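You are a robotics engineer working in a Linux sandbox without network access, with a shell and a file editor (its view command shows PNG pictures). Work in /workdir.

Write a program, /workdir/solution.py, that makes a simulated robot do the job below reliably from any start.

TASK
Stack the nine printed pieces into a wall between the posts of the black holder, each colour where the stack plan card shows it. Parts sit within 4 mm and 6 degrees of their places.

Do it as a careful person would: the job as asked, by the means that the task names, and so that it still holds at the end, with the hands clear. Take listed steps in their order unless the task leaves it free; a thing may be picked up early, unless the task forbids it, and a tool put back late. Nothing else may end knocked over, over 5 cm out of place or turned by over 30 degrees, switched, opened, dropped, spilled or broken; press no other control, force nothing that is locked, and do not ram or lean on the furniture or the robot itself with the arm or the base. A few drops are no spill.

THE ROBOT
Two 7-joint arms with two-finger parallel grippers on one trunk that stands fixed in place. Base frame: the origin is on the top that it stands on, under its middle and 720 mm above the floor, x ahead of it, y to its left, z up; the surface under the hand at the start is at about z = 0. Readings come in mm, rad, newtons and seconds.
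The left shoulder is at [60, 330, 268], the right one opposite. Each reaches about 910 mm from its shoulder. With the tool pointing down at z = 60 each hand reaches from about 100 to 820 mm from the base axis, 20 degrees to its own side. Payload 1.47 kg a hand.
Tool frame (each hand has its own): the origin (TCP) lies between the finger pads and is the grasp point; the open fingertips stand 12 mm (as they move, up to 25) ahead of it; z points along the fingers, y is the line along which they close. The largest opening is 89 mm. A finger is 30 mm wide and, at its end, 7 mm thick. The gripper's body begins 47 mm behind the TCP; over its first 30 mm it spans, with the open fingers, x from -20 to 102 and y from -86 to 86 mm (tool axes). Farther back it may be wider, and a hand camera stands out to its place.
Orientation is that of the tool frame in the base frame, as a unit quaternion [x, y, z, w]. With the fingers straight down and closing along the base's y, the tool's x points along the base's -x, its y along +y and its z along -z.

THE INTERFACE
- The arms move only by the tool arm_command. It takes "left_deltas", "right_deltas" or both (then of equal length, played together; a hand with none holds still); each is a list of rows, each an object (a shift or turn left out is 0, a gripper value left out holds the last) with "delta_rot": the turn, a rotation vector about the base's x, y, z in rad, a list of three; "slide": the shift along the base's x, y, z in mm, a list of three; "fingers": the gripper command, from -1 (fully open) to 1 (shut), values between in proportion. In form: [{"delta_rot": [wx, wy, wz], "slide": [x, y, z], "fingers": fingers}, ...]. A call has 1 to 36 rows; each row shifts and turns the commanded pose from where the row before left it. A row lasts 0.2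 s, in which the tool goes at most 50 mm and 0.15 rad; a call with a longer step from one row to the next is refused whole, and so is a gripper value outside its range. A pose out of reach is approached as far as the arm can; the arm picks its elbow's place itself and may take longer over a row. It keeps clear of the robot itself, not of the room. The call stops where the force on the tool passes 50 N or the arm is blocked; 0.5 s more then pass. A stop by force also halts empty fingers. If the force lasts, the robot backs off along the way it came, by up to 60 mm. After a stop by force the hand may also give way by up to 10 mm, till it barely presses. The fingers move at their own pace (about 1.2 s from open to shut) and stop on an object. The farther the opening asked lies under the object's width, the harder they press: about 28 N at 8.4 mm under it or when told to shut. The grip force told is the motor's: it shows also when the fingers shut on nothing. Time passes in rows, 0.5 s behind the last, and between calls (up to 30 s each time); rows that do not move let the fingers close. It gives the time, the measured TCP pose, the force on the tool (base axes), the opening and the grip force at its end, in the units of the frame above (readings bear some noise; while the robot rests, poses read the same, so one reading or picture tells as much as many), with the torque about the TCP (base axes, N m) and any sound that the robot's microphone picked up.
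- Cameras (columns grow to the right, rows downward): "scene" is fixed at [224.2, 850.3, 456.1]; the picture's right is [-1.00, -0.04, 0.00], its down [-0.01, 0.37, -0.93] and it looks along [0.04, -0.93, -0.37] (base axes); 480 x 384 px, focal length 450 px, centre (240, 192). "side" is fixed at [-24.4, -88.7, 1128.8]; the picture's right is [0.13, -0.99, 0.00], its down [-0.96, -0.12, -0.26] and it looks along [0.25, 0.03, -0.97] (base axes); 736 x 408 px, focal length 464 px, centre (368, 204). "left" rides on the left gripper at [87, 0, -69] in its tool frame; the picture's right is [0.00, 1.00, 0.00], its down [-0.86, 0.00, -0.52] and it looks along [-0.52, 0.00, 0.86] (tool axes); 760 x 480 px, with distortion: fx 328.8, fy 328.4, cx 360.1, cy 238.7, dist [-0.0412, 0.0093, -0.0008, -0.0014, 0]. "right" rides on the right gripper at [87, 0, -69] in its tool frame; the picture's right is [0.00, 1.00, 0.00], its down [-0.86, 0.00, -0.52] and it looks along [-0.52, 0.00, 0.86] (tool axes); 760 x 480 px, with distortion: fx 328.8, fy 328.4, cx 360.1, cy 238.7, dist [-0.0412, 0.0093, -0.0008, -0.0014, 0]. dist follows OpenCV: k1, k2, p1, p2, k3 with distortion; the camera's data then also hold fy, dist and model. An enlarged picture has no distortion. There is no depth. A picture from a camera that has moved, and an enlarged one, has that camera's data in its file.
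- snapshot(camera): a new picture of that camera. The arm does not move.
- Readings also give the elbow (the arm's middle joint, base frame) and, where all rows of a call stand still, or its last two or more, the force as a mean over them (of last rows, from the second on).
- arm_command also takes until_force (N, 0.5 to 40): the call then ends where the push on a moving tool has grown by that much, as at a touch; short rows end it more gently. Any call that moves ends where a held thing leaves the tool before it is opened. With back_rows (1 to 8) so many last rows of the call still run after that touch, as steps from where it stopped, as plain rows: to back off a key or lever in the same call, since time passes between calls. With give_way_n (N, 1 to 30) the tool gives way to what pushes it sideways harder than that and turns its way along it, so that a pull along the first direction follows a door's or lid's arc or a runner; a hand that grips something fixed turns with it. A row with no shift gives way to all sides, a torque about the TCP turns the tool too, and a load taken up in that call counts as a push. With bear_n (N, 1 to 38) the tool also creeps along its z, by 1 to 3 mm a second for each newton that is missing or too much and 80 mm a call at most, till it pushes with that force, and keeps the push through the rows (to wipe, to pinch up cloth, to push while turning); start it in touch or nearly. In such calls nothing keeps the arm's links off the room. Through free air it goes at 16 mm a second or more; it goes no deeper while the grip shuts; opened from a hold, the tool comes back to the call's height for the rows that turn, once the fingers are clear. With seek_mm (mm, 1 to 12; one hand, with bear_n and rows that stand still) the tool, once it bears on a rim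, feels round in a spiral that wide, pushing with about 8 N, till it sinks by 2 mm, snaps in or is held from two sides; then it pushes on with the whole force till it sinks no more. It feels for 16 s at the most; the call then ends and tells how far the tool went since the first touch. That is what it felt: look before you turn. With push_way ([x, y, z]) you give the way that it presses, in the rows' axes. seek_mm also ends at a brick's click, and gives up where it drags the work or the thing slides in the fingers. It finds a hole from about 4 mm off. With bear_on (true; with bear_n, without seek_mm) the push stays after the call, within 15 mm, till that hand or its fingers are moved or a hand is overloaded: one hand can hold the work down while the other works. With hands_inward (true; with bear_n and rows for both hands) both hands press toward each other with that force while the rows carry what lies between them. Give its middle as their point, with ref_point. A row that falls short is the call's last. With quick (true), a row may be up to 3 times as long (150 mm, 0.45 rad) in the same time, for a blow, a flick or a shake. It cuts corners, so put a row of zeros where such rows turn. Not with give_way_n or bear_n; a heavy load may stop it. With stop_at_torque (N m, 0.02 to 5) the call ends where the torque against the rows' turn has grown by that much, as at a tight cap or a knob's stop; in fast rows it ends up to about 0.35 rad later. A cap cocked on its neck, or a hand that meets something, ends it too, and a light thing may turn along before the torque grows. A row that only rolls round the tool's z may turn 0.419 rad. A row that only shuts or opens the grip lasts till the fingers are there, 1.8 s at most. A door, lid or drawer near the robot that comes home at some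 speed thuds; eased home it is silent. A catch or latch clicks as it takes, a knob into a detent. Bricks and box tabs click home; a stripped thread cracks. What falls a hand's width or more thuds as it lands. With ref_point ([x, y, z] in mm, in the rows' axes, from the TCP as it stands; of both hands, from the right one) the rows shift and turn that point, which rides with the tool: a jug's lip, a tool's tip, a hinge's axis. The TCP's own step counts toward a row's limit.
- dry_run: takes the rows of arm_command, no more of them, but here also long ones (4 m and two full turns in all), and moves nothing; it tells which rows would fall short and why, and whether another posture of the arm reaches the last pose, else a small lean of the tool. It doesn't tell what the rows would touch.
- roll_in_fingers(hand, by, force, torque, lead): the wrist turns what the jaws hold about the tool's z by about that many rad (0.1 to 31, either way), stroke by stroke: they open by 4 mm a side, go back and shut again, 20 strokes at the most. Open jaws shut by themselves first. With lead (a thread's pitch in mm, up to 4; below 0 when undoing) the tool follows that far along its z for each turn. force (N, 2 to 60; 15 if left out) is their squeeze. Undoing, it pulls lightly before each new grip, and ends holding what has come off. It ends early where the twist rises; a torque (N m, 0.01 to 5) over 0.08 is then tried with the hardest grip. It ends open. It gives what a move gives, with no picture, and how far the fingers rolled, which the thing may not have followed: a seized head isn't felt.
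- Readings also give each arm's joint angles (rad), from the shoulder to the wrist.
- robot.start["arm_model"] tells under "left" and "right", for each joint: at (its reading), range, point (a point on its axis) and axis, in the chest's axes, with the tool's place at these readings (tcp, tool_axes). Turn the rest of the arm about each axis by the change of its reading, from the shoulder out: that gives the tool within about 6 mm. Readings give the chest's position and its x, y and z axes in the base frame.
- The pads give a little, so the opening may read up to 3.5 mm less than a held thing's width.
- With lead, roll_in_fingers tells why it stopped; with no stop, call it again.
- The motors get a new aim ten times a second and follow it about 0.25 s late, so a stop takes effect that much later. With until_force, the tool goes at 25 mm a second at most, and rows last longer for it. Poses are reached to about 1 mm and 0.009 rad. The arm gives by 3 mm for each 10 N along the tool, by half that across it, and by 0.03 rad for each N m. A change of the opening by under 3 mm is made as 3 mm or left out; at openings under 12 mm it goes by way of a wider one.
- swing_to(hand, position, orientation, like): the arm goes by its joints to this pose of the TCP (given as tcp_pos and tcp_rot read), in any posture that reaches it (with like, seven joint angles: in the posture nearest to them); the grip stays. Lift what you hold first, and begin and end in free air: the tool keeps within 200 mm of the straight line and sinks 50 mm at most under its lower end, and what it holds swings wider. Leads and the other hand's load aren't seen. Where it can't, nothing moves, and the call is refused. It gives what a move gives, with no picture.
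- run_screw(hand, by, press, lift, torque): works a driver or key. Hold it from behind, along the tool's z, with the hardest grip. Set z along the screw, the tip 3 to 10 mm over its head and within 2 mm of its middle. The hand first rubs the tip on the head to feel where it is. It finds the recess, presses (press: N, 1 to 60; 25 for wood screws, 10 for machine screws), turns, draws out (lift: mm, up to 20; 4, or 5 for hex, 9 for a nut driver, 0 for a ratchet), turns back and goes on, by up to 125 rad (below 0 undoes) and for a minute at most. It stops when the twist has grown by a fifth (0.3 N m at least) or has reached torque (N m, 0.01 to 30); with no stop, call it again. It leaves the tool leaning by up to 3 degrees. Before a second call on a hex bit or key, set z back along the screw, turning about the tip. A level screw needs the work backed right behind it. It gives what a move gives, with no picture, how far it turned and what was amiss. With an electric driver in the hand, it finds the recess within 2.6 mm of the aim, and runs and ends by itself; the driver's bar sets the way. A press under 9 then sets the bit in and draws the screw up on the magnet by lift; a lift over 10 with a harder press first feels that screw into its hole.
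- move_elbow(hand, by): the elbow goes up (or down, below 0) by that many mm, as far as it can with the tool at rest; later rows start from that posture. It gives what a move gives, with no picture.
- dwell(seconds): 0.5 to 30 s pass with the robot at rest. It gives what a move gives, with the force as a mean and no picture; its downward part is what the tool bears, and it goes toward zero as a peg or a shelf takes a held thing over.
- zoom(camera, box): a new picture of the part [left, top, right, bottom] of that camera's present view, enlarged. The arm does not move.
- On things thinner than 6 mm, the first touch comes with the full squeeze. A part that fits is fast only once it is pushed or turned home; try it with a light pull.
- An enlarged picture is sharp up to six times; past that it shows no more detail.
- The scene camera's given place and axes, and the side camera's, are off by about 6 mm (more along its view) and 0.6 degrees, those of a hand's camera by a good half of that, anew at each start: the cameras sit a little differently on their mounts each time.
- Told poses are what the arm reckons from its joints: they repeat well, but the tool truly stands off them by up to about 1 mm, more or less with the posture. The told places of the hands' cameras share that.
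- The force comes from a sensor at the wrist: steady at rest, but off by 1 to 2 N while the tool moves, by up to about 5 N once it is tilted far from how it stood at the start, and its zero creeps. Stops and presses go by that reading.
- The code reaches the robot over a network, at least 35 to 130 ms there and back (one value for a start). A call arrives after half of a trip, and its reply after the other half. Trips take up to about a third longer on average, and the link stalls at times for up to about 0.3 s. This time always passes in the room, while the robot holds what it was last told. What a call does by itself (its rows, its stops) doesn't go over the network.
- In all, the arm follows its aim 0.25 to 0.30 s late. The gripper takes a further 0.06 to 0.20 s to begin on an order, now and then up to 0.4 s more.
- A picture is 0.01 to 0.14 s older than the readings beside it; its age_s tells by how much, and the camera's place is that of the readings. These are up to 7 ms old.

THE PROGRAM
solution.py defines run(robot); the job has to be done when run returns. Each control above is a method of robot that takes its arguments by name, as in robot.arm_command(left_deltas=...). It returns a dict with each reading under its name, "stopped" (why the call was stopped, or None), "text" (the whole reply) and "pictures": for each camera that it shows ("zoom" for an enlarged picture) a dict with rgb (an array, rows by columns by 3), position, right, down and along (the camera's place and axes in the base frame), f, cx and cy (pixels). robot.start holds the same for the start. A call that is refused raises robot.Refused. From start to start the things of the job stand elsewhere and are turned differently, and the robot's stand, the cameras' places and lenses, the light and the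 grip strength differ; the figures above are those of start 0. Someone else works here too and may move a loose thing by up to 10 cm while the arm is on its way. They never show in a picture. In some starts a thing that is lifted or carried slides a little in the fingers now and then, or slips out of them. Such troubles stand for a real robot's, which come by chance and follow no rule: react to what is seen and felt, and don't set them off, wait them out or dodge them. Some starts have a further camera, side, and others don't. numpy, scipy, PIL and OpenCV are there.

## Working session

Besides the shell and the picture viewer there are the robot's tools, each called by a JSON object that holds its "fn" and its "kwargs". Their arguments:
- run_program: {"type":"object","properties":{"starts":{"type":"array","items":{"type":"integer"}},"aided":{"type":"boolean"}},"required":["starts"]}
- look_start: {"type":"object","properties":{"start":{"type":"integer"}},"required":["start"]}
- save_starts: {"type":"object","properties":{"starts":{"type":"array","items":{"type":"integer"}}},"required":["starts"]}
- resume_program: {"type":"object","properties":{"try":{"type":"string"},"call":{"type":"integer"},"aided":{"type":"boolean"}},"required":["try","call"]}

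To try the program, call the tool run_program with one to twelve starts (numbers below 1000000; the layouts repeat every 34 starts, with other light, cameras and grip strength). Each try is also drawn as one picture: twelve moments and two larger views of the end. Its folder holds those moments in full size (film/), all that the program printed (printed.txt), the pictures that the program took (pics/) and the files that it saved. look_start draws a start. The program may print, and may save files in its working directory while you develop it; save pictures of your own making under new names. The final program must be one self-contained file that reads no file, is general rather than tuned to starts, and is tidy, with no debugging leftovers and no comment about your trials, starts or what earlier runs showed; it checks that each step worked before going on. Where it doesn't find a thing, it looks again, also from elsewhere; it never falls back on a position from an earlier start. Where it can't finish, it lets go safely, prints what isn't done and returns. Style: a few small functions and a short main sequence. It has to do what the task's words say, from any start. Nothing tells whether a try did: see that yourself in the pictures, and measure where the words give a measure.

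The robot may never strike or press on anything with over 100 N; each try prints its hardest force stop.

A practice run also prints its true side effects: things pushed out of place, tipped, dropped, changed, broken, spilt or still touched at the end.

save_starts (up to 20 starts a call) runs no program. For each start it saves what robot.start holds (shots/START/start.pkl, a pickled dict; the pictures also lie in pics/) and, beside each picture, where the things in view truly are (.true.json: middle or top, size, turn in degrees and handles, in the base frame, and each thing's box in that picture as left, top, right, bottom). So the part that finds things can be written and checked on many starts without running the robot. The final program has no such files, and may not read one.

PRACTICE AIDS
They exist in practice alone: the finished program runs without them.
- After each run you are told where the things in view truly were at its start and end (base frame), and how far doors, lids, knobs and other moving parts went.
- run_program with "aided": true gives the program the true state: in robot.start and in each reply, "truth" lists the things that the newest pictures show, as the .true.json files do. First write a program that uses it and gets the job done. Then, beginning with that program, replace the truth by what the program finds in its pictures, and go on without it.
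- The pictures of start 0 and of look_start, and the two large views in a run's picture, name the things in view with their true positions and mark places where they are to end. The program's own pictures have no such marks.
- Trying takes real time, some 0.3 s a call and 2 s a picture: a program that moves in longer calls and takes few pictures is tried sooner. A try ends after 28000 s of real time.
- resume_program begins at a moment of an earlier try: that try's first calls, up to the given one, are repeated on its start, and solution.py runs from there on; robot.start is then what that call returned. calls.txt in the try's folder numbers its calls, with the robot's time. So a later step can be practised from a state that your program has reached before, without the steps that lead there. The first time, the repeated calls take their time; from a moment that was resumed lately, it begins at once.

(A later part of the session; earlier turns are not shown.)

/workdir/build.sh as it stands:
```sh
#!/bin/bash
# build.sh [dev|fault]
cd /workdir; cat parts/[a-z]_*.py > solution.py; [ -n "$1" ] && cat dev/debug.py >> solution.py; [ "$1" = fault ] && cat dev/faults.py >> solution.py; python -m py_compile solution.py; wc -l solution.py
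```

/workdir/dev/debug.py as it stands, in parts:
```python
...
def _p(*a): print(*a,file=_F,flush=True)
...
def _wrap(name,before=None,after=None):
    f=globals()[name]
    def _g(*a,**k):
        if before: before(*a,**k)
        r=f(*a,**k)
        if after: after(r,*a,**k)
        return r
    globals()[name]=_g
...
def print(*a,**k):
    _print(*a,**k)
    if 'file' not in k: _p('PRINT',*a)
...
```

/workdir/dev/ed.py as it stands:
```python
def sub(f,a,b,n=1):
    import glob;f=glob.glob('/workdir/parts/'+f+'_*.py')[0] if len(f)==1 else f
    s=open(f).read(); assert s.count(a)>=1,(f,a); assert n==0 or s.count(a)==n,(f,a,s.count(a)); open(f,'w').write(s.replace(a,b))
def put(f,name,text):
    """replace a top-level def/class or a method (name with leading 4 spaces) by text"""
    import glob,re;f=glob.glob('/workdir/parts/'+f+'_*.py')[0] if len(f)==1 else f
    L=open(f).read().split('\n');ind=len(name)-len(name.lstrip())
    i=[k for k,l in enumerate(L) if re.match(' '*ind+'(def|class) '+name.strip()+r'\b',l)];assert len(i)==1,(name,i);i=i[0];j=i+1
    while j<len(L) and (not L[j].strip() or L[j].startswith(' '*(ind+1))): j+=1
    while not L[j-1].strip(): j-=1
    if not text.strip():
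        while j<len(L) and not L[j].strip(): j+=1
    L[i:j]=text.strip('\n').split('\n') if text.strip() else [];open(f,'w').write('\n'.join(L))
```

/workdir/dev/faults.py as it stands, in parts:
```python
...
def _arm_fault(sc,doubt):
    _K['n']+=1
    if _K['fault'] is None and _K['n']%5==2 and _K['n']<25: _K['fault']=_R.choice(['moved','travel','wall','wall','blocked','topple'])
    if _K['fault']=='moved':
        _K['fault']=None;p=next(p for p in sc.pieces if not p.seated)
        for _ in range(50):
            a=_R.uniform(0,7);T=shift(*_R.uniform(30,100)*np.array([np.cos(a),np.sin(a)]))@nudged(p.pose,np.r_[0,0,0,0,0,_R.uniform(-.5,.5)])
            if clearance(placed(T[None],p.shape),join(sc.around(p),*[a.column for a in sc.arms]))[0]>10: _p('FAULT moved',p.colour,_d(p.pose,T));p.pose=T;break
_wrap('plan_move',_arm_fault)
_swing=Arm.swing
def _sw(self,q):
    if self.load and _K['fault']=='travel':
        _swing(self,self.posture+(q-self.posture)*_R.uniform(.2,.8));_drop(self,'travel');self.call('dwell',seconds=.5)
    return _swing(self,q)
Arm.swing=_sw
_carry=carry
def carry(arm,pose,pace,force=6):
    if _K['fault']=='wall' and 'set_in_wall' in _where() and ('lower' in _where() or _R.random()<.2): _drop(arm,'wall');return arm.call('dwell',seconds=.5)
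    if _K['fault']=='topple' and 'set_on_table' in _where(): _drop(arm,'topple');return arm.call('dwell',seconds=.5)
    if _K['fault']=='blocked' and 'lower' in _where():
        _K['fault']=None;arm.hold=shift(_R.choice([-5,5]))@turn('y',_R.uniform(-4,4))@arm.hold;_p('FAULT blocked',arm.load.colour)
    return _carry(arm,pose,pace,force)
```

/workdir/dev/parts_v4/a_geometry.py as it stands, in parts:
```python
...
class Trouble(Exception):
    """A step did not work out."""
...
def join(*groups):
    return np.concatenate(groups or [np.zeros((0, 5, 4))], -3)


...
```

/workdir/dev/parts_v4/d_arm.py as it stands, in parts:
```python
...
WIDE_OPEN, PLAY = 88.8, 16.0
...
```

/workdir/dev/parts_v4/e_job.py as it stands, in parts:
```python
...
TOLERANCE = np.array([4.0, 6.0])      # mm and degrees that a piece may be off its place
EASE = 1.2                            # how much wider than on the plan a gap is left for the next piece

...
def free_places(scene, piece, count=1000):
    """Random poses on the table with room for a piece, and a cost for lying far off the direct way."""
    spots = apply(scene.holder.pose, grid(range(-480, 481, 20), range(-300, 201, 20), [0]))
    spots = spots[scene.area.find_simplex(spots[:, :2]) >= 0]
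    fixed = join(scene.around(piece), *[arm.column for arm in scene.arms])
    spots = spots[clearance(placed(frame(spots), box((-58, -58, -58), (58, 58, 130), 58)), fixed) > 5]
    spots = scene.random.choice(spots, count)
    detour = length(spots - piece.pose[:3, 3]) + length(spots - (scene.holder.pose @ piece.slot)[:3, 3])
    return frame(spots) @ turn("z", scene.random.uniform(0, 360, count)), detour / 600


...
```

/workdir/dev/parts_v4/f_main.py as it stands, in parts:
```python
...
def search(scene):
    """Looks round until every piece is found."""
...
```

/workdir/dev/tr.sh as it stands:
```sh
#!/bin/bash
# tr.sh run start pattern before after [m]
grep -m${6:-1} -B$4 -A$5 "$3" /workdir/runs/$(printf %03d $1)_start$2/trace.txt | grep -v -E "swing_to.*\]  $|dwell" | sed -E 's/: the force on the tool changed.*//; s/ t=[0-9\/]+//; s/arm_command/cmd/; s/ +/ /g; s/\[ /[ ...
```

{"fn": "run_program", "kwargs": {"starts": [6800,6803,6804,6807,6810,6813,6817,6822,6823,6831,6832,6833]}}

```text
start 6800: the program ran to its end; ended at 1145 s after 584 calls; force stops 0; side effects: none; picture: runs/016_start6800/film.png
truly, at the start (base frame, mm): teal straight piece middle [460.0, 143.0, 14.0], turned -71.0 degrees; purple t-shaped piece middle [166.0, -403.0, 14.0], turned 24.0 degrees; orange l-shaped piece middle [328.0, 180.0, 14.0], turned 111.0 degrees; pink l-shaped piece middle [330.0, -452.0, 14.0], turned -109.0 degrees; red zigzag piece middle [174.0, -249.0, 14.0], turned -126.0 degrees; green zigzag piece middle [404.0, 315.0, 14.0], turned 5.0 degrees; blue t-shaped piece middle [238.0, 303.0, 14.0], turned 177.0 degrees; white l-shaped piece middle [349.0, -296.0, 14.0], turned 94.0 degrees; yellow square piece middle [173.0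, 156.0, 14.0], turned 16.0 degrees; stack plan card middle [525.0, -181.0, 133.0], turned -88.0 degrees; filament reel middle [656.0, -320.0, 654.0], turned -90.0 degrees
truly, at the end (base frame, mm): teal straight piece middle [282.0, -7.0, 22.0], turned 90.0 degrees; purple t-shaped piece middle [282.0, 49.0, 50.0], turned -90.0 degrees; orange l-shaped piece middle [283.0, -107.0, 36.0], turned -90.0 degrees; pink l-shaped piece middle [282.0, -135.0, 36.0], turned -90.0 degrees; red zigzag piece middle [282.0, -48.0, 63.0], turned -90.0 degrees; green zigzag piece middle [282.0, -7.0, 77.0], turned -90.0 degrees; blue t-shaped piece middle [282.0, 35.0, 91.0], turned 90.0 degrees; white l-shaped piece middle [283.0, -76.0, 91.0], turned -90.0 degrees; yellow square piece middle [283.0, -148.0, 91.0], turned -90.0 degrees
The wall is built as the card shows it.
real 2109 s, cpu 298 s, 134 pictures

start 6803: the program ran to its end; ended at 891 s after 497 calls; force stops 0; side effects: none; picture: runs/016_start6803/film.png
truly, at the start (base frame, mm): teal straight piece middle [621.0, 220.0, 14.0], turned -125.0 degrees; purple t-shaped piece middle [160.0, 24.0, 14.0], turned 16.0 degrees; orange l-shaped piece middle [577.0, 303.0, 14.0], turned 48.0 degrees; pink l-shaped piece middle [231.0, -122.0, 14.0], turned 105.0 degrees; red zigzag piece middle [178.0, 160.0, 14.0], turned -118.0 degrees; green zigzag piece middle [683.0, 478.0, 14.0], turned -14.0 degrees; blue t-shaped piece middle [519.0, 547.0, 14.0], turned -70.0 degrees; white l-shaped piece middle [324.0, 1.0, 14.0], turned 99.0 degrees; yellow square piece middle [499.0, 361.0, 14.0], turned -114.0 degrees; stack plan card middle [584.0, -13.0, 133.0], turned -136.0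 degrees; filament reel middle [450.0, -266.0, 654.0], turned -135.0 degrees
truly, at the end (base frame, mm): teal straight piece middle [407.0, 220.0, 22.0], turned -135.0 degrees; purple t-shaped piece middle [446.0, 259.0, 50.0], turned -135.0 degrees; orange l-shaped piece middle [336.0, 150.0, 36.0], turned -135.0 degrees; pink l-shaped piece middle [317.0, 130.0, 36.0], turned -135.0 degrees; red zigzag piece middle [377.0, 190.0, 63.0], turned 45.0 degrees; green zigzag piece middle [407.0, 219.0, 77.0], turned 45.0 degrees; blue t-shaped piece middle [436.0, 249.0, 91.0], turned 45.0 degrees; white l-shaped piece middle [357.0, 171.0, 91.0], turned -135.0 degrees; yellow square piece middle [307.0, 120.0, 91.0], turned -134.0 degrees; filament reel middle [450.0, -266.0, 654.0], turned -135.0 degrees
The wall is built as the card shows it.
real 1731 s, cpu 174 s, 121 pictures

start 6804: the program ran to its end; ended at 944 s after 485 calls; force stops 0; side effects: none; picture: runs/016_start6804/film.png
truly, at the start (base frame, mm): teal straight piece middle [436.0, 413.0, 14.0], turned -64.0 degrees; purple t-shaped piece middle [228.0, -118.0, 14.0], turned 24.0 degrees; orange l-shaped piece middle [373.0, 543.0, 14.0], turned 65.0 degrees; pink l-shaped piece middle [473.0, 5.0, 14.0], turned 98.0 degrees; red zigzag piece middle [130.0, 183.0, 14.0], turned -65.0 degrees; green zigzag piece middle [404.0, 697.0, 14.0], turned -128.0 degrees; blue t-shaped piece middle [138.0, 644.0, 14.0], turned -154.0 degrees; white l-shaped piece middle [360.0, 64.0, 14.0], turned 18.0 degrees; yellow square piece middle [205.0, 520.0, 14.0], turned -90.0 degrees; stack plan card middle [616.0, 358.0, 133.0], turned -90.0 degrees
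truly, at the end (base frame, mm): teal straight piece middle [332.0, 343.0, 22.0], turned -90.0 degrees; purple t-shaped piece middle [332.0, 399.0, 50.0], turned -90.0 degrees; orange l-shaped piece middle [332.0, 244.0, 36.0], turned -90.0 degrees; pink l-shaped piece middle [333.0, 216.0, 36.0], turned -90.0 degrees; red zigzag piece middle [332.0, 302.0, 63.0], turned 90.0 degrees; green zigzag piece middle [332.0, 343.0, 77.0], turned 90.0 degrees; blue t-shaped piece middle [332.0, 385.0, 91.0], turned -90.0 degrees; white l-shaped piece middle [330.0, 274.0, 91.0], turned -90.0 degrees; yellow square piece middle [332.0, 203.0, 91.0], turned -89.0 degrees
The wall is built as the card shows it.
real 1779 s, cpu 185 s, 110 pictures

start 6807: the program ran to its end; ended at 969 s after 519 calls; force stops 0; side effects: none; picture: runs/016_start6807/film.png
truly, at the start (base frame, mm): teal straight piece middle [319.0, 43.0, 14.0], turned 122.0 degrees; purple t-shaped piece middle [481.0, -544.0, 14.0], turned 59.0 degrees; orange l-shaped piece middle [235.0, -6.0, 14.0], turned -148.0 degrees; pink l-shaped piece middle [776.0, -354.0, 14.0], turned -150.0 degrees; red zigzag piece middle [333.0, -437.0, 14.0], turned -8.0 degrees; green zigzag piece middle [183.0, 96.0, 14.0], turned 152.0 degrees; blue t-shaped piece middle [116.0, -98.0, 14.0], turned 50.0 degrees; white l-shaped piece middle [606.0, -301.0, 14.0], turned -7.0 degrees; yellow square piece middle [180.0, -171.0, 14.0], turned -45.0 degrees; stack plan card middle [584.0, -10.0, 133.0], turned -47.0 degrees
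truly, at the end (base frame, mm): teal straight piece middle [346.0, -158.0, 22.0], turned 135.0 degrees; purple t-shaped piece middle [307.0, -119.0, 50.0], turned -45.0 degrees; orange l-shaped piece middle [417.0, -229.0, 36.0], turned -45.0 degrees; pink l-shaped piece middle [436.0, -249.0, 36.0], turned -45.0 degrees; red zigzag piece middle [376.0, -189.0, 63.0], turned 135.0 degrees; green zigzag piece middle [347.0, -159.0, 77.0], turned 135.0 degrees; blue t-shaped piece middle [317.0, -130.0, 91.0], turned 135.0 degrees; white l-shaped piece middle [396.0, -209.0, 91.0], turned -45.0 degrees; yellow square piece middle [446.0, -258.0, 91.0], turned 135.0 degrees; tape roll middle [315.0, 400.0, 542.0], turned -45.0 degrees
The wall is built as the card shows it.
real 1862 s, cpu 223 s, 126 pictures

start 6810: the program ran to its end; ended at 1015 s after 558 calls; force stops 0; side effects: none; picture: runs/016_start6810/film.png
truly, at the start (base frame, mm): teal straight piece middle [457.0, 356.0, 14.0], turned 137.0 degrees; purple t-shaped piece middle [198.0, -124.0, 14.0], turned 164.0 degrees; orange l-shaped piece middle [348.0, 413.0, 14.0], turned 82.0 degrees; pink l-shaped piece middle [485.0, -184.0, 14.0], turned -28.0 degrees; red zigzag piece middle [177.0, 54.0, 14.0], turned 29.0 degrees; green zigzag piece middle [515.0, 498.0, 14.0], turned -9.0 degrees; blue t-shaped piece middle [156.0, 526.0, 14.0], turned 82.0 degrees; white l-shaped piece middle [464.0, 0.0, 14.0], turned 73.0 degrees; yellow square piece middle [201.0, 397.0, 14.0], turned -96.0 degrees; stack plan card middle [626.0, 200.0, 133.0], turned -90.0 degrees
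truly, at the end (base frame, mm): teal straight piece middle [332.0, 243.0, 22.0], turned -90.0 degrees; purple t-shaped piece middle [332.0, 299.0, 50.0], turned -90.0 degrees; orange l-shaped piece middle [333.0, 143.0, 36.0], turned -90.0 degrees; pink l-shaped piece middle [332.0, 115.0, 36.0], turned -90.0 degrees; red zigzag piece middle [331.0, 201.0, 63.0], turned 90.0 degrees; green zigzag piece middle [332.0, 243.0, 77.0], turned -90.0 degrees; blue t-shaped piece middle [332.0, 284.0, 91.0], turned 90.0 degrees; white l-shaped piece middle [332.0, 173.0, 91.0], turned -90.0 degrees; yellow square piece middle [332.0, 101.0, 91.0], turned 90.0 degrees
The wall is built as the card shows it.
real 1840 s, cpu 184 s, 123 pictures

start 6813: the program ran to its end; ended at 979 s after 519 calls; force stops 0; side effects: none; picture: runs/016_start6813/film.png
truly, at the start (base frame, mm): teal straight piece middle [541.0, 156.0, 14.0], turned -150.0 degrees; purple t-shaped piece middle [31.0, 122.0, 14.0], turned 70.0 degrees; orange l-shaped piece middle [615.0, 368.0, 14.0], turned 155.0 degrees; pink l-shaped piece middle [183.0, -118.0, 14.0], turned -153.0 degrees; red zigzag piece middle [153.0, 80.0, 14.0], turned -124.0 degrees; green zigzag piece middle [721.0, 415.0, 14.0], turned 29.0 degrees; blue t-shaped piece middle [605.0, 534.0, 14.0], turned 64.0 degrees; white l-shaped piece middle [327.0, 2.0, 14.0], turned 14.0 degrees; yellow square piece middle [463.0, 462.0, 14.0], turned -117.0 degrees; stack plan card middle [620.0, 23.0, 133.0], turned -134.0 degrees
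truly, at the end (base frame, mm): teal straight piece middle [407.0, 220.0, 22.0], turned 45.0 degrees; purple t-shaped piece middle [446.0, 259.0, 50.0], turned -135.0 degrees; orange l-shaped piece middle [336.0, 150.0, 36.0], turned -135.0 degrees; pink l-shaped piece middle [317.0, 130.0, 36.0], turned -135.0 degrees; red zigzag piece middle [376.0, 190.0, 63.0], turned -135.0 degrees; green zigzag piece middle [406.0, 219.0, 77.0], turned -135.0 degrees; blue t-shaped piece middle [436.0, 248.0, 91.0], turned -135.0 degrees; white l-shaped piece middle [357.0, 170.0, 91.0], turned -135.0 degrees; yellow square piece middle [307.0, 120.0, 91.0], turned -134.0 degrees
The wall is built as the card shows it.
real 1848 s, cpu 183 s, 125 pictures

start 6817: the program ran to its end; ended at 997 s after 535 calls; force stops 0; side effects: none; picture: runs/016_start6817/film.png
truly, at the start (base frame, mm): teal straight piece middle [415.0, 169.0, 14.0], turned -84.0 degrees; purple t-shaped piece middle [247.0, -309.0, 14.0], turned -173.0 degrees; orange l-shaped piece middle [318.0, 187.0, 14.0], turned 76.0 degrees; pink l-shaped piece middle [325.0, -429.0, 14.0], turned -133.0 degrees; red zigzag piece middle [152.0, -247.0, 14.0], turned -97.0 degrees; green zigzag piece middle [341.0, 306.0, 14.0], turned -80.0 degrees; blue t-shaped piece middle [234.0, 332.0, 14.0], turned 119.0 degrees; white l-shaped piece middle [333.0, -287.0, 14.0], turned 101.0 degrees; yellow square piece middle [126.0, 104.0, 14.0], turned -88.0 degrees; stack plan card middle [568.0, -55.0, 133.0], turned -89.0 degrees
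truly, at the end (base frame, mm): teal straight piece middle [282.0, -7.0, 22.0], turned -90.0 degrees; purple t-shaped piece middle [282.0, 48.0, 50.0], turned -90.0 degrees; orange l-shaped piece middle [282.0, -107.0, 36.0], turned -90.0 degrees; pink l-shaped piece middle [283.0, -134.0, 36.0], turned -90.0 degrees; red zigzag piece middle [282.0, -49.0, 63.0], turned -91.0 degrees; green zigzag piece middle [282.0, -7.0, 77.0], turned -91.0 degrees; blue t-shaped piece middle [282.0, 35.0, 91.0], turned 90.0 degrees; white l-shaped piece middle [282.0, -77.0, 91.0], turned -91.0 degrees; yellow square piece middle [282.0, -148.0, 91.0], turned -91.0 degrees
The wall is built as the card shows it.
real 1858 s, cpu 180 s, 122 pictures

start 6822: the program ran to its end; ended at 921 s after 499 calls; force stops 0; side effects: none; picture: runs/016_start6822/film.png
truly, at the start (base frame, mm): teal straight piece middle [494.0, 183.0, 14.0], turned -87.0 degrees; purple t-shaped piece middle [268.0, -442.0, 14.0], turned 25.0 degrees; orange l-shaped piece middle [377.0, 183.0, 14.0], turned -73.0 degrees; pink l-shaped piece middle [406.0, -439.0, 14.0], turned -91.0 degrees; red zigzag piece middle [190.0, -175.0, 14.0], turned -85.0 degrees; green zigzag piece middle [440.0, 320.0, 14.0], turned 29.0 degrees; blue t-shaped piece middle [210.0, 336.0, 14.0], turned 102.0 degrees; white l-shaped piece middle [401.0, -312.0, 14.0], turned -109.0 degrees; yellow square piece middle [241.0, 220.0, 14.0], turned 111.0 degrees; stack plan card middle [626.0, -72.0, 133.0], turned -90.0 degrees
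truly, at the end (base frame, mm): teal straight piece middle [332.0, -8.0, 22.0], turned -90.0 degrees; purple t-shaped piece middle [333.0, 49.0, 50.0], turned -90.0 degrees; orange l-shaped piece middle [333.0, -107.0, 36.0], turned -90.0 degrees; pink l-shaped piece middle [332.0, -134.0, 36.0], turned -90.0 degrees; red zigzag piece middle [333.0, -49.0, 63.0], turned -90.0 degrees; green zigzag piece middle [332.0, -7.0, 77.0], turned -90.0 degrees; blue t-shaped piece middle [332.0, 35.0, 91.0], turned 90.0 degrees; white l-shaped piece middle [333.0, -76.0, 91.0], turned -90.0 degrees; yellow square piece middle [332.0, -148.0, 91.0], turned -90.0 degrees
The wall is built as the card shows it.
real 1728 s, cpu 186 s, 113 pictures

start 6823: the program ran to its end; ended at 958 s after 510 calls; force stops 0; side effects: none; picture: runs/016_start6823/film.png
truly, at the start (base frame, mm): teal straight piece middle [454.0, 317.0, 14.0], turned 88.0 degrees; purple t-shaped piece middle [206.0, -170.0, 14.0], turned -24.0 degrees; orange l-shaped piece middle [360.0, 432.0, 14.0], turned 62.0 degrees; pink l-shaped piece middle [414.0, -196.0, 14.0], turned -84.0 degrees; red zigzag piece middle [169.0, 42.0, 14.0], turned -64.0 degrees; green zigzag piece middle [453.0, 512.0, 14.0], turned -8.0 degrees; blue t-shaped piece middle [247.0, 546.0, 14.0], turned 62.0 degrees; white l-shaped piece middle [451.0, 36.0, 14.0], turned 104.0 degrees; yellow square piece middle [197.0, 372.0, 14.0], turned -90.0 degrees; stack plan card middle [627.0, 178.0, 133.0], turned -90.0 degrees; filament reel middle [706.0, -70.0, 654.0], turned -90.0 degrees
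truly, at the end (base frame, mm): teal straight piece middle [332.0, 242.0, 22.0], turned 90.0 degrees; purple t-shaped piece middle [332.0, 298.0, 50.0], turned -90.0 degrees; orange l-shaped piece middle [332.0, 144.0, 36.0], turned -90.0 degrees; pink l-shaped piece middle [332.0, 116.0, 36.0], turned -90.0 degrees; red zigzag piece middle [332.0, 201.0, 63.0], turned 90.0 degrees; green zigzag piece middle [332.0, 243.0, 77.0], turned -90.0 degrees; blue t-shaped piece middle [332.0, 285.0, 91.0], turned 90.0 degrees; white l-shaped piece middle [332.0, 174.0, 91.0], turned -90.0 degrees; yellow square piece middle [332.0, 102.0, 91.0], turned -91.0 degrees
The wall is built as the card shows it.
real 1798 s, cpu 181 s, 118 pictures

start 6831: the program ran to its end; ended at 979 s after 510 calls; force stops 0; side effects: none; picture: runs/016_start6831/film.png
truly, at the start (base frame, mm): teal straight piece middle [586.0, 205.0, 14.0], turned -141.0 degrees; purple t-shaped piece middle [55.0, 131.0, 14.0], turned -68.0 degrees; orange l-shaped piece middle [575.0, 318.0, 14.0], turned 44.0 degrees; pink l-shaped piece middle [169.0, -126.0, 14.0], turned -134.0 degrees; red zigzag piece middle [178.0, 31.0, 14.0], turned -108.0 degrees; green zigzag piece middle [673.0, 399.0, 14.0], turned -93.0 degrees; blue t-shaped piece middle [527.0, 514.0, 14.0], turned -93.0 degrees; white l-shaped piece middle [319.0, 13.0, 14.0], turned 9.0 degrees; yellow square piece middle [365.0, 390.0, 14.0], turned -122.0 degrees; stack plan card middle [539.0, -39.0, 133.0], turned -137.0 degrees
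truly, at the end (base frame, mm): teal straight piece middle [407.0, 220.0, 22.0], turned -135.0 degrees; purple t-shaped piece middle [446.0, 259.0, 50.0], turned -135.0 degrees; orange l-shaped piece middle [336.0, 149.0, 36.0], turned -135.0 degrees; pink l-shaped piece middle [317.0, 130.0, 36.0], turned -135.0 degrees; red zigzag piece middle [377.0, 190.0, 63.0], turned -135.0 degrees; green zigzag piece middle [406.0, 220.0, 77.0], turned 45.0 degrees; blue t-shaped piece middle [436.0, 249.0, 91.0], turned 45.0 degrees; white l-shaped piece middle [357.0, 171.0, 91.0], turned -135.0 degrees; yellow square piece middle [308.0, 121.0, 91.0], turned -136.0 degrees; stack plan card middle [539.0, -39.0, 133.0], turned -137.0 degrees; filament reel middle [450.0, -266.0, 654.0], turned -135.0 degrees
The wall is built as the card shows it.
real 1925 s, cpu 197 s, 125 pictures

start 6832: the program ran to its end; ended at 1109 s after 545 calls; force stops 0; side effects: none; picture: runs/016_start6832/film.png
truly, at the start (base frame, mm): teal straight piece middle [457.0, 130.0, 14.0], turned -57.0 degrees; purple t-shaped piece middle [141.0, -429.0, 14.0], turned 35.0 degrees; orange l-shaped piece middle [347.0, 186.0, 14.0], turned 82.0 degrees; pink l-shaped piece middle [341.0, -443.0, 14.0], turned 158.0 degrees; red zigzag piece middle [105.0, -173.0, 14.0], turned 102.0 degrees; green zigzag piece middle [220.0, 362.0, 14.0], turned -126.0 degrees; blue t-shaped piece middle [248.0, 219.0, 14.0], turned 78.0 degrees; white l-shaped piece middle [346.0, -271.0, 14.0], turned -94.0 degrees; yellow square piece middle [102.0, 83.0, 14.0], turned -73.0 degrees; stack plan card middle [497.0, -163.0, 133.0], turned -88.0 degrees; tape roll middle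 [656.0, 410.0, 542.0], turned -90.0 degrees; filament reel middle [656.0, -320.0, 654.0], turned -90.0 degrees
truly, at the end (base frame, mm): teal straight piece middle [282.0, -7.0, 22.0], turned 90.0 degrees; purple t-shaped piece middle [282.0, 49.0, 50.0], turned -90.0 degrees; orange l-shaped piece middle [282.0, -107.0, 36.0], turned -90.0 degrees; pink l-shaped piece middle [282.0, -135.0, 36.0], turned -90.0 degrees; red zigzag piece middle [282.0, -49.0, 63.0], turned -90.0 degrees; green zigzag piece middle [283.0, -7.0, 77.0], turned -90.0 degrees; blue t-shaped piece middle [283.0, 35.0, 91.0], turned -90.0 degrees; white l-shaped piece middle [281.0, -76.0, 91.0], turned -90.0 degrees; yellow square piece middle [282.0, -149.0, 91.0], turned 90.0 degrees
Trying again: the wall has changed
The wall is built as the card shows it.
real 2042 s, cpu 245 s, 125 pictures

start 6833: the program ran to its end; ended at 1036 s after 561 calls; force stops 0; side effects: none; picture: runs/016_start6833/film.png
truly, at the start (base frame, mm): teal straight piece middle [372.0, 119.0, 14.0], turned -85.0 degrees; purple t-shaped piece middle [199.0, -340.0, 14.0], turned 44.0 degrees; orange l-shaped piece middle [290.0, 166.0, 14.0], turned 54.0 degrees; pink l-shaped piece middle [332.0, -416.0, 14.0], turned -112.0 degrees; red zigzag piece middle [87.0, -189.0, 14.0], turned -112.0 degrees; green zigzag piece middle [205.0, 356.0, 14.0], turned 14.0 degrees; blue t-shaped piece middle [143.0, 245.0, 14.0], turned -86.0 degrees; white l-shaped piece middle [312.0, -291.0, 14.0], turned 108.0 degrees; yellow square piece middle [100.0, 149.0, 14.0], turned -179.0 degrees; stack plan card middle [511.0, -48.0, 133.0], turned -90.0 degrees
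truly, at the end (base frame, mm): teal straight piece middle [232.0, -7.0, 22.0], turned -90.0 degrees; purple t-shaped piece middle [232.0, 49.0, 50.0], turned -90.0 degrees; orange l-shaped piece middle [232.0, -107.0, 36.0], turned -90.0 degrees; pink l-shaped piece middle [232.0, -134.0, 36.0], turned -90.0 degrees; red zigzag piece middle [231.0, -49.0, 63.0], turned -90.0 degrees; green zigzag piece middle [232.0, -7.0, 77.0], turned -90.0 degrees; blue t-shaped piece middle [233.0, 35.0, 91.0], turned -90.0 degrees; white l-shaped piece middle [233.0, -76.0, 91.0], turned -90.0 degrees; yellow square piece middle [233.0, -147.0, 91.0], turned -90.0 degrees
The wall is built as the card shows it.
real 1986 s, cpu 195 s, 129 pictures
```

```bash
cd /workdir/dev; cat /tmp/sh1.txt | cut -c1-180; grep -c "LOWERED False" ../runs/016_*/trace.txt | tr '\n' ' '; echo; grep -c "LOWERED False" ../runs/015_*/trace.txt | cut -d: -f2| tr '\n' ' '; echo; grep  "SLIP" ../runs/016_*/trace.txt | cut -c18-130; ./tr.sh 16 6832 "wall has changed" 22 1; cat > s2.py <<'E'
import glob,re,sys,collections,numpy as np
np.set_printoptions(precision=2,suppress=True,linewidth=170)
C=collections.defaultdict(list);G=collections.defaultdict(list)
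for f in sorted(glob.glob('/workdir/runs/%s_*/trace.txt'%sys.argv[1])):
    D={}
    for l in open(f):
        if l.startswith('PLAN'): c=l.split()[1]
        if 'INSPECT' in l: D[l.split()[1]]=np.array(re.search(r'\[(.*)\]',l)[1].split(),float)
        if ' entry' in l: G[c].append(np.array(re.search(r'\[(.*)\]',l)[1].split(),float))
    for k,v in D.items(): C[k].append(v)
for k,v in C.items(): v=np.array(v);g=np.array(G[k]);print(k,v[:,:3].mean(0),abs(v).max(0),'entry',g.mean(0),g.min(0))
E
python s2.py 016
```

```text
0 38/50s 20  te:l55l13L+5 pu:r41R+6 or:r48R+5 pi:r34R+6 re:r13r29R+5 gr:l29L+4 bl:l41L+6 wh:r34R+6 ye:l27L-8 
1 40/48s 21  te:l55l13L+7 pu:r41R+8 or:l20L+7 pi:r34R+7 re:r13r27R+6 gr:l27L-8 bl:l41L+7 wh:r34R+7 ye:r13r27R+6 
2 107/143s 22  te:l55l13L+5 pu:r41R+6 or:l48L+6 pi:r13r34R+6 !!red piece !!red piece !!red piece !!red piece !!red piece re:r13r29R+6 gr:l29L+6 bl:l41L+6 wh:r34R+7 ye:r13r27R+7 
3 145/166s 23  te:l55l13L+6 pu:r13l41L+7 or:l13l20L+7 pi:r13r34L+6 re:l13l27L+7 gr:l29L+6 bl:l34L+6 wh:r34L+7 ye:l27L+7 
4 71/92s 18  te:l55L+5 pu:r41L+6 or:l48L-7 pi:r34L+6 re:r29L+6 gr:l27L+7 bl:l34L+6 wh:l34L+7 ye:l27L+7 
5 100/120s 20  te:l55l13L+7 pu:r41R+6 or:r20R+7 pi:r34R+6 re:r13r27R+7 gr:l29L-7 bl:l34L+6 wh:r34R+6 ye:r27R+6 
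6 95/111s 21  te:r55r13R+7 pu:r41R+6 or:r48R+6 pi:r13r34R+6 re:l13l27R+7 gr:l29L+7 bl:l41L+6 wh:r34R+6 ye:l27L+7 
7 85/102s 22  te:r55R+6 pu:r41R+7 or:l13r48R+6 pi:r13r34R+6 re:r27R+6 gr:l13r27R+6 bl:l13l41R+4 wh:r34R+6 ye:r27R+6 
8 61/76s 19  te:l55L+6 pu:l41L+5 or:l48L+6 pi:r34L+7 re:r13r27L+6 gr:l27L+7 bl:l41L+5 wh:l34L+7 ye:l27L+7 
9 84/97s 22  te:l55l13L+6 pu:r13r41L+7 or:l48L+7 pi:r34L+7 re:l13l29L+7 gr:l27L+6 bl:l34L+6 wh:r13l34L+7 ye:l27L+7 
10 55/68s 19  te:l55L+6 pu:r41L+7 or:l13l48L+6 pi:r34R-8 re:r27L+7 gr:l29L+5 bl:l41L+5 wh:l34L+7 ye:l27L+6 
12 70/82s 20  te:l55l13L+6 pu:r41R+6 or:l48R+6 pi:r34R+6 re:l13l27L+6 gr:l29L+6 bl:l41L+7 wh:r48R-5 ye:r27R+5 
13 61/88s 20  te:l55L+6 !!purple piece !!purple piece !!purple piece pu:r13r41L+4 or:l20L+6 pi:l34L+6 re:l29L+6 gr:l13l27L+7 bl:l41L+6 wh:r34L+6 ye:l27L+7 
15 81/96s 20  te:r55l13L+7 pu:r41R+7 or:l48L-8 pi:r34R+6 re:r13r27R+6 gr:l29L+7 bl:l41L+6 wh:r34R+7 ye:r27R+6 
16 103/125s 21  te:l55l13L+7 pu:r41R+6 or:r48R+7 pi:r34R+6 re:r13r27R+6 gr:l29L+7 bl:l41L+5 wh:r34R+6 ye:r13r27R+6 
19 88/119s 19  te:l55l13L+6 pu:l34L+6 or:r20L-8 pi:r34R+6 re:r27R+6 gr:l29L+5 bl:l41L+6 wh:r34R+5 ye:r27R+7 
20 99/117s 21  te:l55l13L+5 pu:l41L+6 or:l20L+6 pi:r34L+6 re:l13l27L+6 gr:l27L+6 bl:l34L+5 wh:l13l34L+6 ye:l27L+6 
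21 99/140s 21  te:r55r13R+7 pu:r41R-8 or:r48R+6 pi:r34R+6 re:r13r27R+7 gr:l29L+6 !!blue piece !!blue piece !!blue piece bl:l20l41L+6 wh:l48L-8 ye:l27L+7 
23 86/105s 18  te:l55L+7 pu:r20L+7 or:l20L+7 pi:r34L+7 re:r29R+7 gr:l27L+6 bl:l41L+7 wh:r34L+7 ye:l27L+7 
26 65/77s 21  te:l55l13L+6 pu:r41R-8 or:r48R+6 pi:r34R+6 re:r13r27R+6 gr:l13l27L+6 bl:l41L+6 wh:r34R+6 ye:r27R+6 
27 7/24s 1  or:l13 !!teal piece !!teal piece !!teal piece !!teal piece !!teal piece !!teal piece FAIL [492.1  42.7]
29 48/57s 21  te:l55l13L+6 pu:r13r41R-8 or:l20L+7 pi:r34L+7 re:l13l27L+7 gr:l29L+6 bl:l41L+6 wh:r34L+7 ye:l27L+7 
31 46/56s 20  te:l55l13L+5 pu:l41L+6 or:l20L+6 pi:l34L+6 re:l13l27L+6 gr:l29L+6 bl:l34L+5 wh:r34L+6 ye:l27L+7 
32 26/61s 13  te:l55l13L-7 pu:r41R-7 or:l13l48R+5 pi:r34R+5 re:r13r27R+5 !!green piece !!green piece !!green piece !!green piece !!green piece !!green piece FAIL [167.  336.1]
../runs/016_start6800/trace.txt:0 ../runs/016_start6803/trace.txt:0 ../runs/016_start6804/trace.txt:0 ../runs/016_start6807/trace.txt:0 ../runs/016_start6810/trace.txt:0 ../runs/016_start6813/trace.txt:0 ../runs/016_start6817/trace.txt:0 ../runs/016_start6822/trace.txt:0 ../runs/016_start6823/trace.txt:0 ../runs/016_start6831/trace.txt:0 ../runs/016_start6832/trace.txt:0 ../runs/016_start6833/trace.txt:1 
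0 0 0 1 0 1 8 0 1 31 2 1 
6803/trace.txt:      SLIP True [-3.06 -0.02  3.23  0.02 -0.62 -0.13] 0.86 73
6807/trace.txt:      SLIP True [-1.52 -0.01  5.31  0.15 -7.42 -0.2 ] 0.93 113
6807/trace.txt:      SLIP True [ 3.33  0.69  7.45  0.05 -0.68 -0.33] 0.96 119
6807/trace.txt:      SLIP True [ 0.38  0.41  3.52  0.37 -3.58 -0.19] 0.89 116
6807/trace.txt:      SLIP True [-2.47  0.74  4.92 -0.15 -0.3   0.16] 0.91 96
6807/trace.txt:      SLIP True [-0.32  0.9   4.99 -0.08 -0.37  0.08] 0.89 135
6810/trace.txt:      SLIP True [-2.45 -0.57  3.22  0.17 -0.93 -0.16] 0.99 80
6822/trace.txt:      SLIP True [-0.06 -0.14  6.49  0.13 -0.39  0.01] 0.96 196
6822/trace.txt:      SLIP True [ 1.41  0.09  3.49 -0.12 -3.91 -0.02] 0.89 137
6822/trace.txt:      SLIP True [-4.09 -0.89  6.14 -0.02 -8.64  0.02] 0.95 120
6822/trace.txt:      SLIP True [3.44 0.5  7.34 0.03 1.28 0.17] 0.85 161
6831/trace.txt:      SLIP True [-6.69  0.23  2.9   0.07 -1.78  0.13] 0.96 116
6831/trace.txt:      SLIP True [-1.15  0.8   4.88 -0.08  0.03 -0.22] 0.92 140
6831/trace.txt:      SLIP True [ 1.14 -0.67  3.87 -0.24  0.15  0.27] 0.86 86
6831/trace.txt:      SLIP True [ 5.33 -0.55  4.01  0.48  0.26 -0.38] 0.91 111
6832/trace.txt:      SLIP True [ 3.81 -0.1   7.38  0.21  6.74 -0.03] 0.92 179
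6832/trace.txt:      SLIP True [ 2.87 -0.41  3.57  0.05 -1.77 -0.45] 0.96 125
6832/trace.txt:      SLIP True [ 0.83 -1.16  3.84  0.2  -1.33 -0.09] 0.93 80
 wall tea 0.85/10 pur 0.00/0
 HOLD True [-0.27 0.26 0.12 0.09 0.11 0.15] 0.94 180
 wall tea 0.86/10 pur 0.00/0
 MEASURE 2 slot off [2.24 -0.54 39.54 -0.21 -0.06 -0.06] vs truth 
 entry [3.3 1.45 0. ]
 #196 right cmd w=27.1 F=[0.3 0.5 -0.5]  slide [0.42 -1.09 -1.98] err [0.18 -0.41 -0.12 -0.06 0.21 -0.06]
 #197 right cmd w=27.1 F=[-0.1 0.3 -0.5]  slide [-0.17 0.43 -35.42] err [-0.03 0.37 -0.08 -0.06 0.21 -0.06]
 #198 right cmd w=27.1 F=[0. 0.2 -0.4]  slide [0.03 4.13 -0.92] err [0.47 -0.03 -0.48 -0.08 -0.28 -0.01]
 #199 right cmd w=27.1 F=[-0.2 0. 0.3] stopped in row 3 (right hand) slide [-0.46 0.03 -4.52] err [0.46 0.17 4.22 -0.14 -0.23 -0.11]
 LOWERED True [-1.3 0.54 0.27 0.23 -0.14 -0.11]
 #200 right cmd w=43.2 F=[-0.2 0. -0.2] 
 #201 right cmd w=43.2 F=[0.4 0.3 0. ] 
 slide [-0.43 35.97 60.11] err [-0.87 0.33 0.59 0.08 -0.08 0.02]
 #203 pic 49 snapshot set_in_wall/measure_wall
 #204 pic 50 zoom set_in_wall/measure_wall
 wall tea? 0.50/91 pur 0.61/7 ora 0.94/191
 wall tea! 0.98/95 pur 0.98/7 ora 0.94/197
PRINT Trying again: the wall has changed
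teal [-1.19  0.18  0.4 ] [1.92 0.62 0.92 2.48 0.75 0.31] entry [ 1.2   1.45 -0.13] [ 1.2   1.45 -0.2 ]
purple [-0.52  0.54 -0.03] [0.92 1.18 1.17 0.41 0.81 0.72] entry [ 0.55  1.31 -0.04] [ 0.2   0.92 -0.2 ]
orange [0.9  0.53 0.04] [1.47 1.01 0.37 0.39 0.57 1.33] entry [ 1.87  1.44 -0.09] [-0.5  1.3 -0.2]
pink [ 0.52  0.18 -0.28] [0.9  0.51 0.71 0.31 0.71 0.93] entry [-0.52  1.29 -0.11] [-0.7  1.  -0.2]
red [-1.05  0.32 -0.52] [1.8  0.88 1.12 0.41 0.55 0.36] entry [-2.46  1.8  -0.43] [-3.3  1.8 -1. ]
green [-1.13  0.41 -0.73] [1.64 0.91 1.53 0.24 0.66 0.22] entry [ 0.38  1.34 -0.33] [ 0.1   0.84 -0.8 ]
blue [-0.74  0.24 -0.56] [1.34 0.52 1.06 0.19 0.4  0.47] entry [ 0.78  1.45 -0.74] [ 0.5   1.09 -1.4 ]
white [-1.38 -0.   -0.85] [1.88 1.36 1.42 0.31 0.61 0.68] entry [ 2.85  1.8  -0.99] [ 1.8  1.8 -1.4]
yellow [ 0.06  0.24 -0.7 ] [0.84 0.6  1.36 0.19 0.36 0.51] entry [-0.68  1.47 -0.98] [-1.   0.8 -1.6]
```

```bash
cd /workdir/dev && python - <<'E'
from ed import *
sub('e','EASE = 1.2 ','EASE = 0.7 ')
sub('e','''    spots = scene.random.choice(spots, count)
''','''    if not len(spots):
        raise Trouble("there is no free place on the table")
    spots = scene.random.choice(spots, count)
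''')
sub('/workdir/dev/faults.py',"['moved','travel','wall','wall','blocked','topple']","['moved','travel','wall','wall','blocked','topple','tight','tight','wide']")
sub('/workdir/dev/faults.py',"_wrap('plan_move',_arm_fault)","""_wrap('plan_move',_arm_fault)
_mg=make_grips
def make_grips(shape,w):
    if _K['fault']=='wide':
        g=_mg(shape,WIDE_OPEN)
        if (g['width']>60).any(): g['cost']+=8*(g['width']<60)*(abs(g['pose'][:,1,1])<.9);_K['fault']=None;_p('FAULT wide');return g
    return _mg(shape,w)
_siw=set_in_wall
def set_in_wall(sc,arm):
    p=arm.load;e=p.ease
    if _K['fault']=='tight' and e: _K['fault']=None;p.ease=-2.0*np.sign(e);_p('FAULT tight',p.colour)
    try: _siw(sc,arm)
    finally: p.ease=e""")
E
cd .. && ./build.sh fault && python - <<'E'
import ast,re,glob
src=''.join(open(f).read() for f in sorted(glob.glob('parts/[a-z]_*.py')))
t=ast.parse(src);names=set()
for n in ast.walk(t):
    if isinstance(n,(ast.FunctionDef,ast.ClassDef)): names.add(n.name)
    if isinstance(n,ast.alias): names.add(n.asname or n.name)
    if isinstance(n,ast.Name) and isinstance(n.ctx,ast.Store): names.add(n.id)
    if isinstance(n,ast.Attribute) and isinstance(n.ctx,ast.Store): names.add(n.attr)
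print([n for n in names if len(re.findall(r'\b'+n+r'\b',src))<2])
for f in ast.walk(t):
    if isinstance(f,ast.FunctionDef):
        st={n.id for n in ast.walk(f) if isinstance(n,ast.Name) and isinstance(n.ctx,ast.Store)}|{a.arg for a in f.args.args}
        ld={n.id for n in ast.walk(f) if isinstance(n,ast.Name) and isinstance(n.ctx,ast.Load)}
        if st-ld-{'_','self'}: print(f.name,st-ld)
print([(i+1,len(l)) for i,l in enumerate(src.split('\n')) if len(l)>120])
print(sorted([(f.end_lineno-f.lineno+1,f.name) for f in ast.walk(t) if isinstance(f,ast.FunctionDef)])[::-1][:12],sum(isinstance(f,ast.FunctionDef) for f in ast.walk(t)))
E
```

```text
1675 solution.py
['run', 'Counter']
[(227, 123), (239, 122), (324, 122), (360, 127), (367, 129), (371, 126), (379, 121), (476, 127), (529, 124), (698, 134), (750, 124), (761, 132), (807, 123), (872, 121), (919, 125), (922, 121), (925, 131), (935, 125), (1020, 122), (1140, 123), (1280, 122), (1356, 121), (1369, 133)]
[(30, 'edge_offsets'), (26, 'adjust'), (25, 'edges'), (24, 'make_grips'), (20, 'set_in_wall'), (20, '__init__'), (19, 'shortest_route'), (18, 'solve'), (18, 'pick'), (18, 'build_wall'), (17, 'set_on_table'), (16, 'free_guesses')] 146
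```

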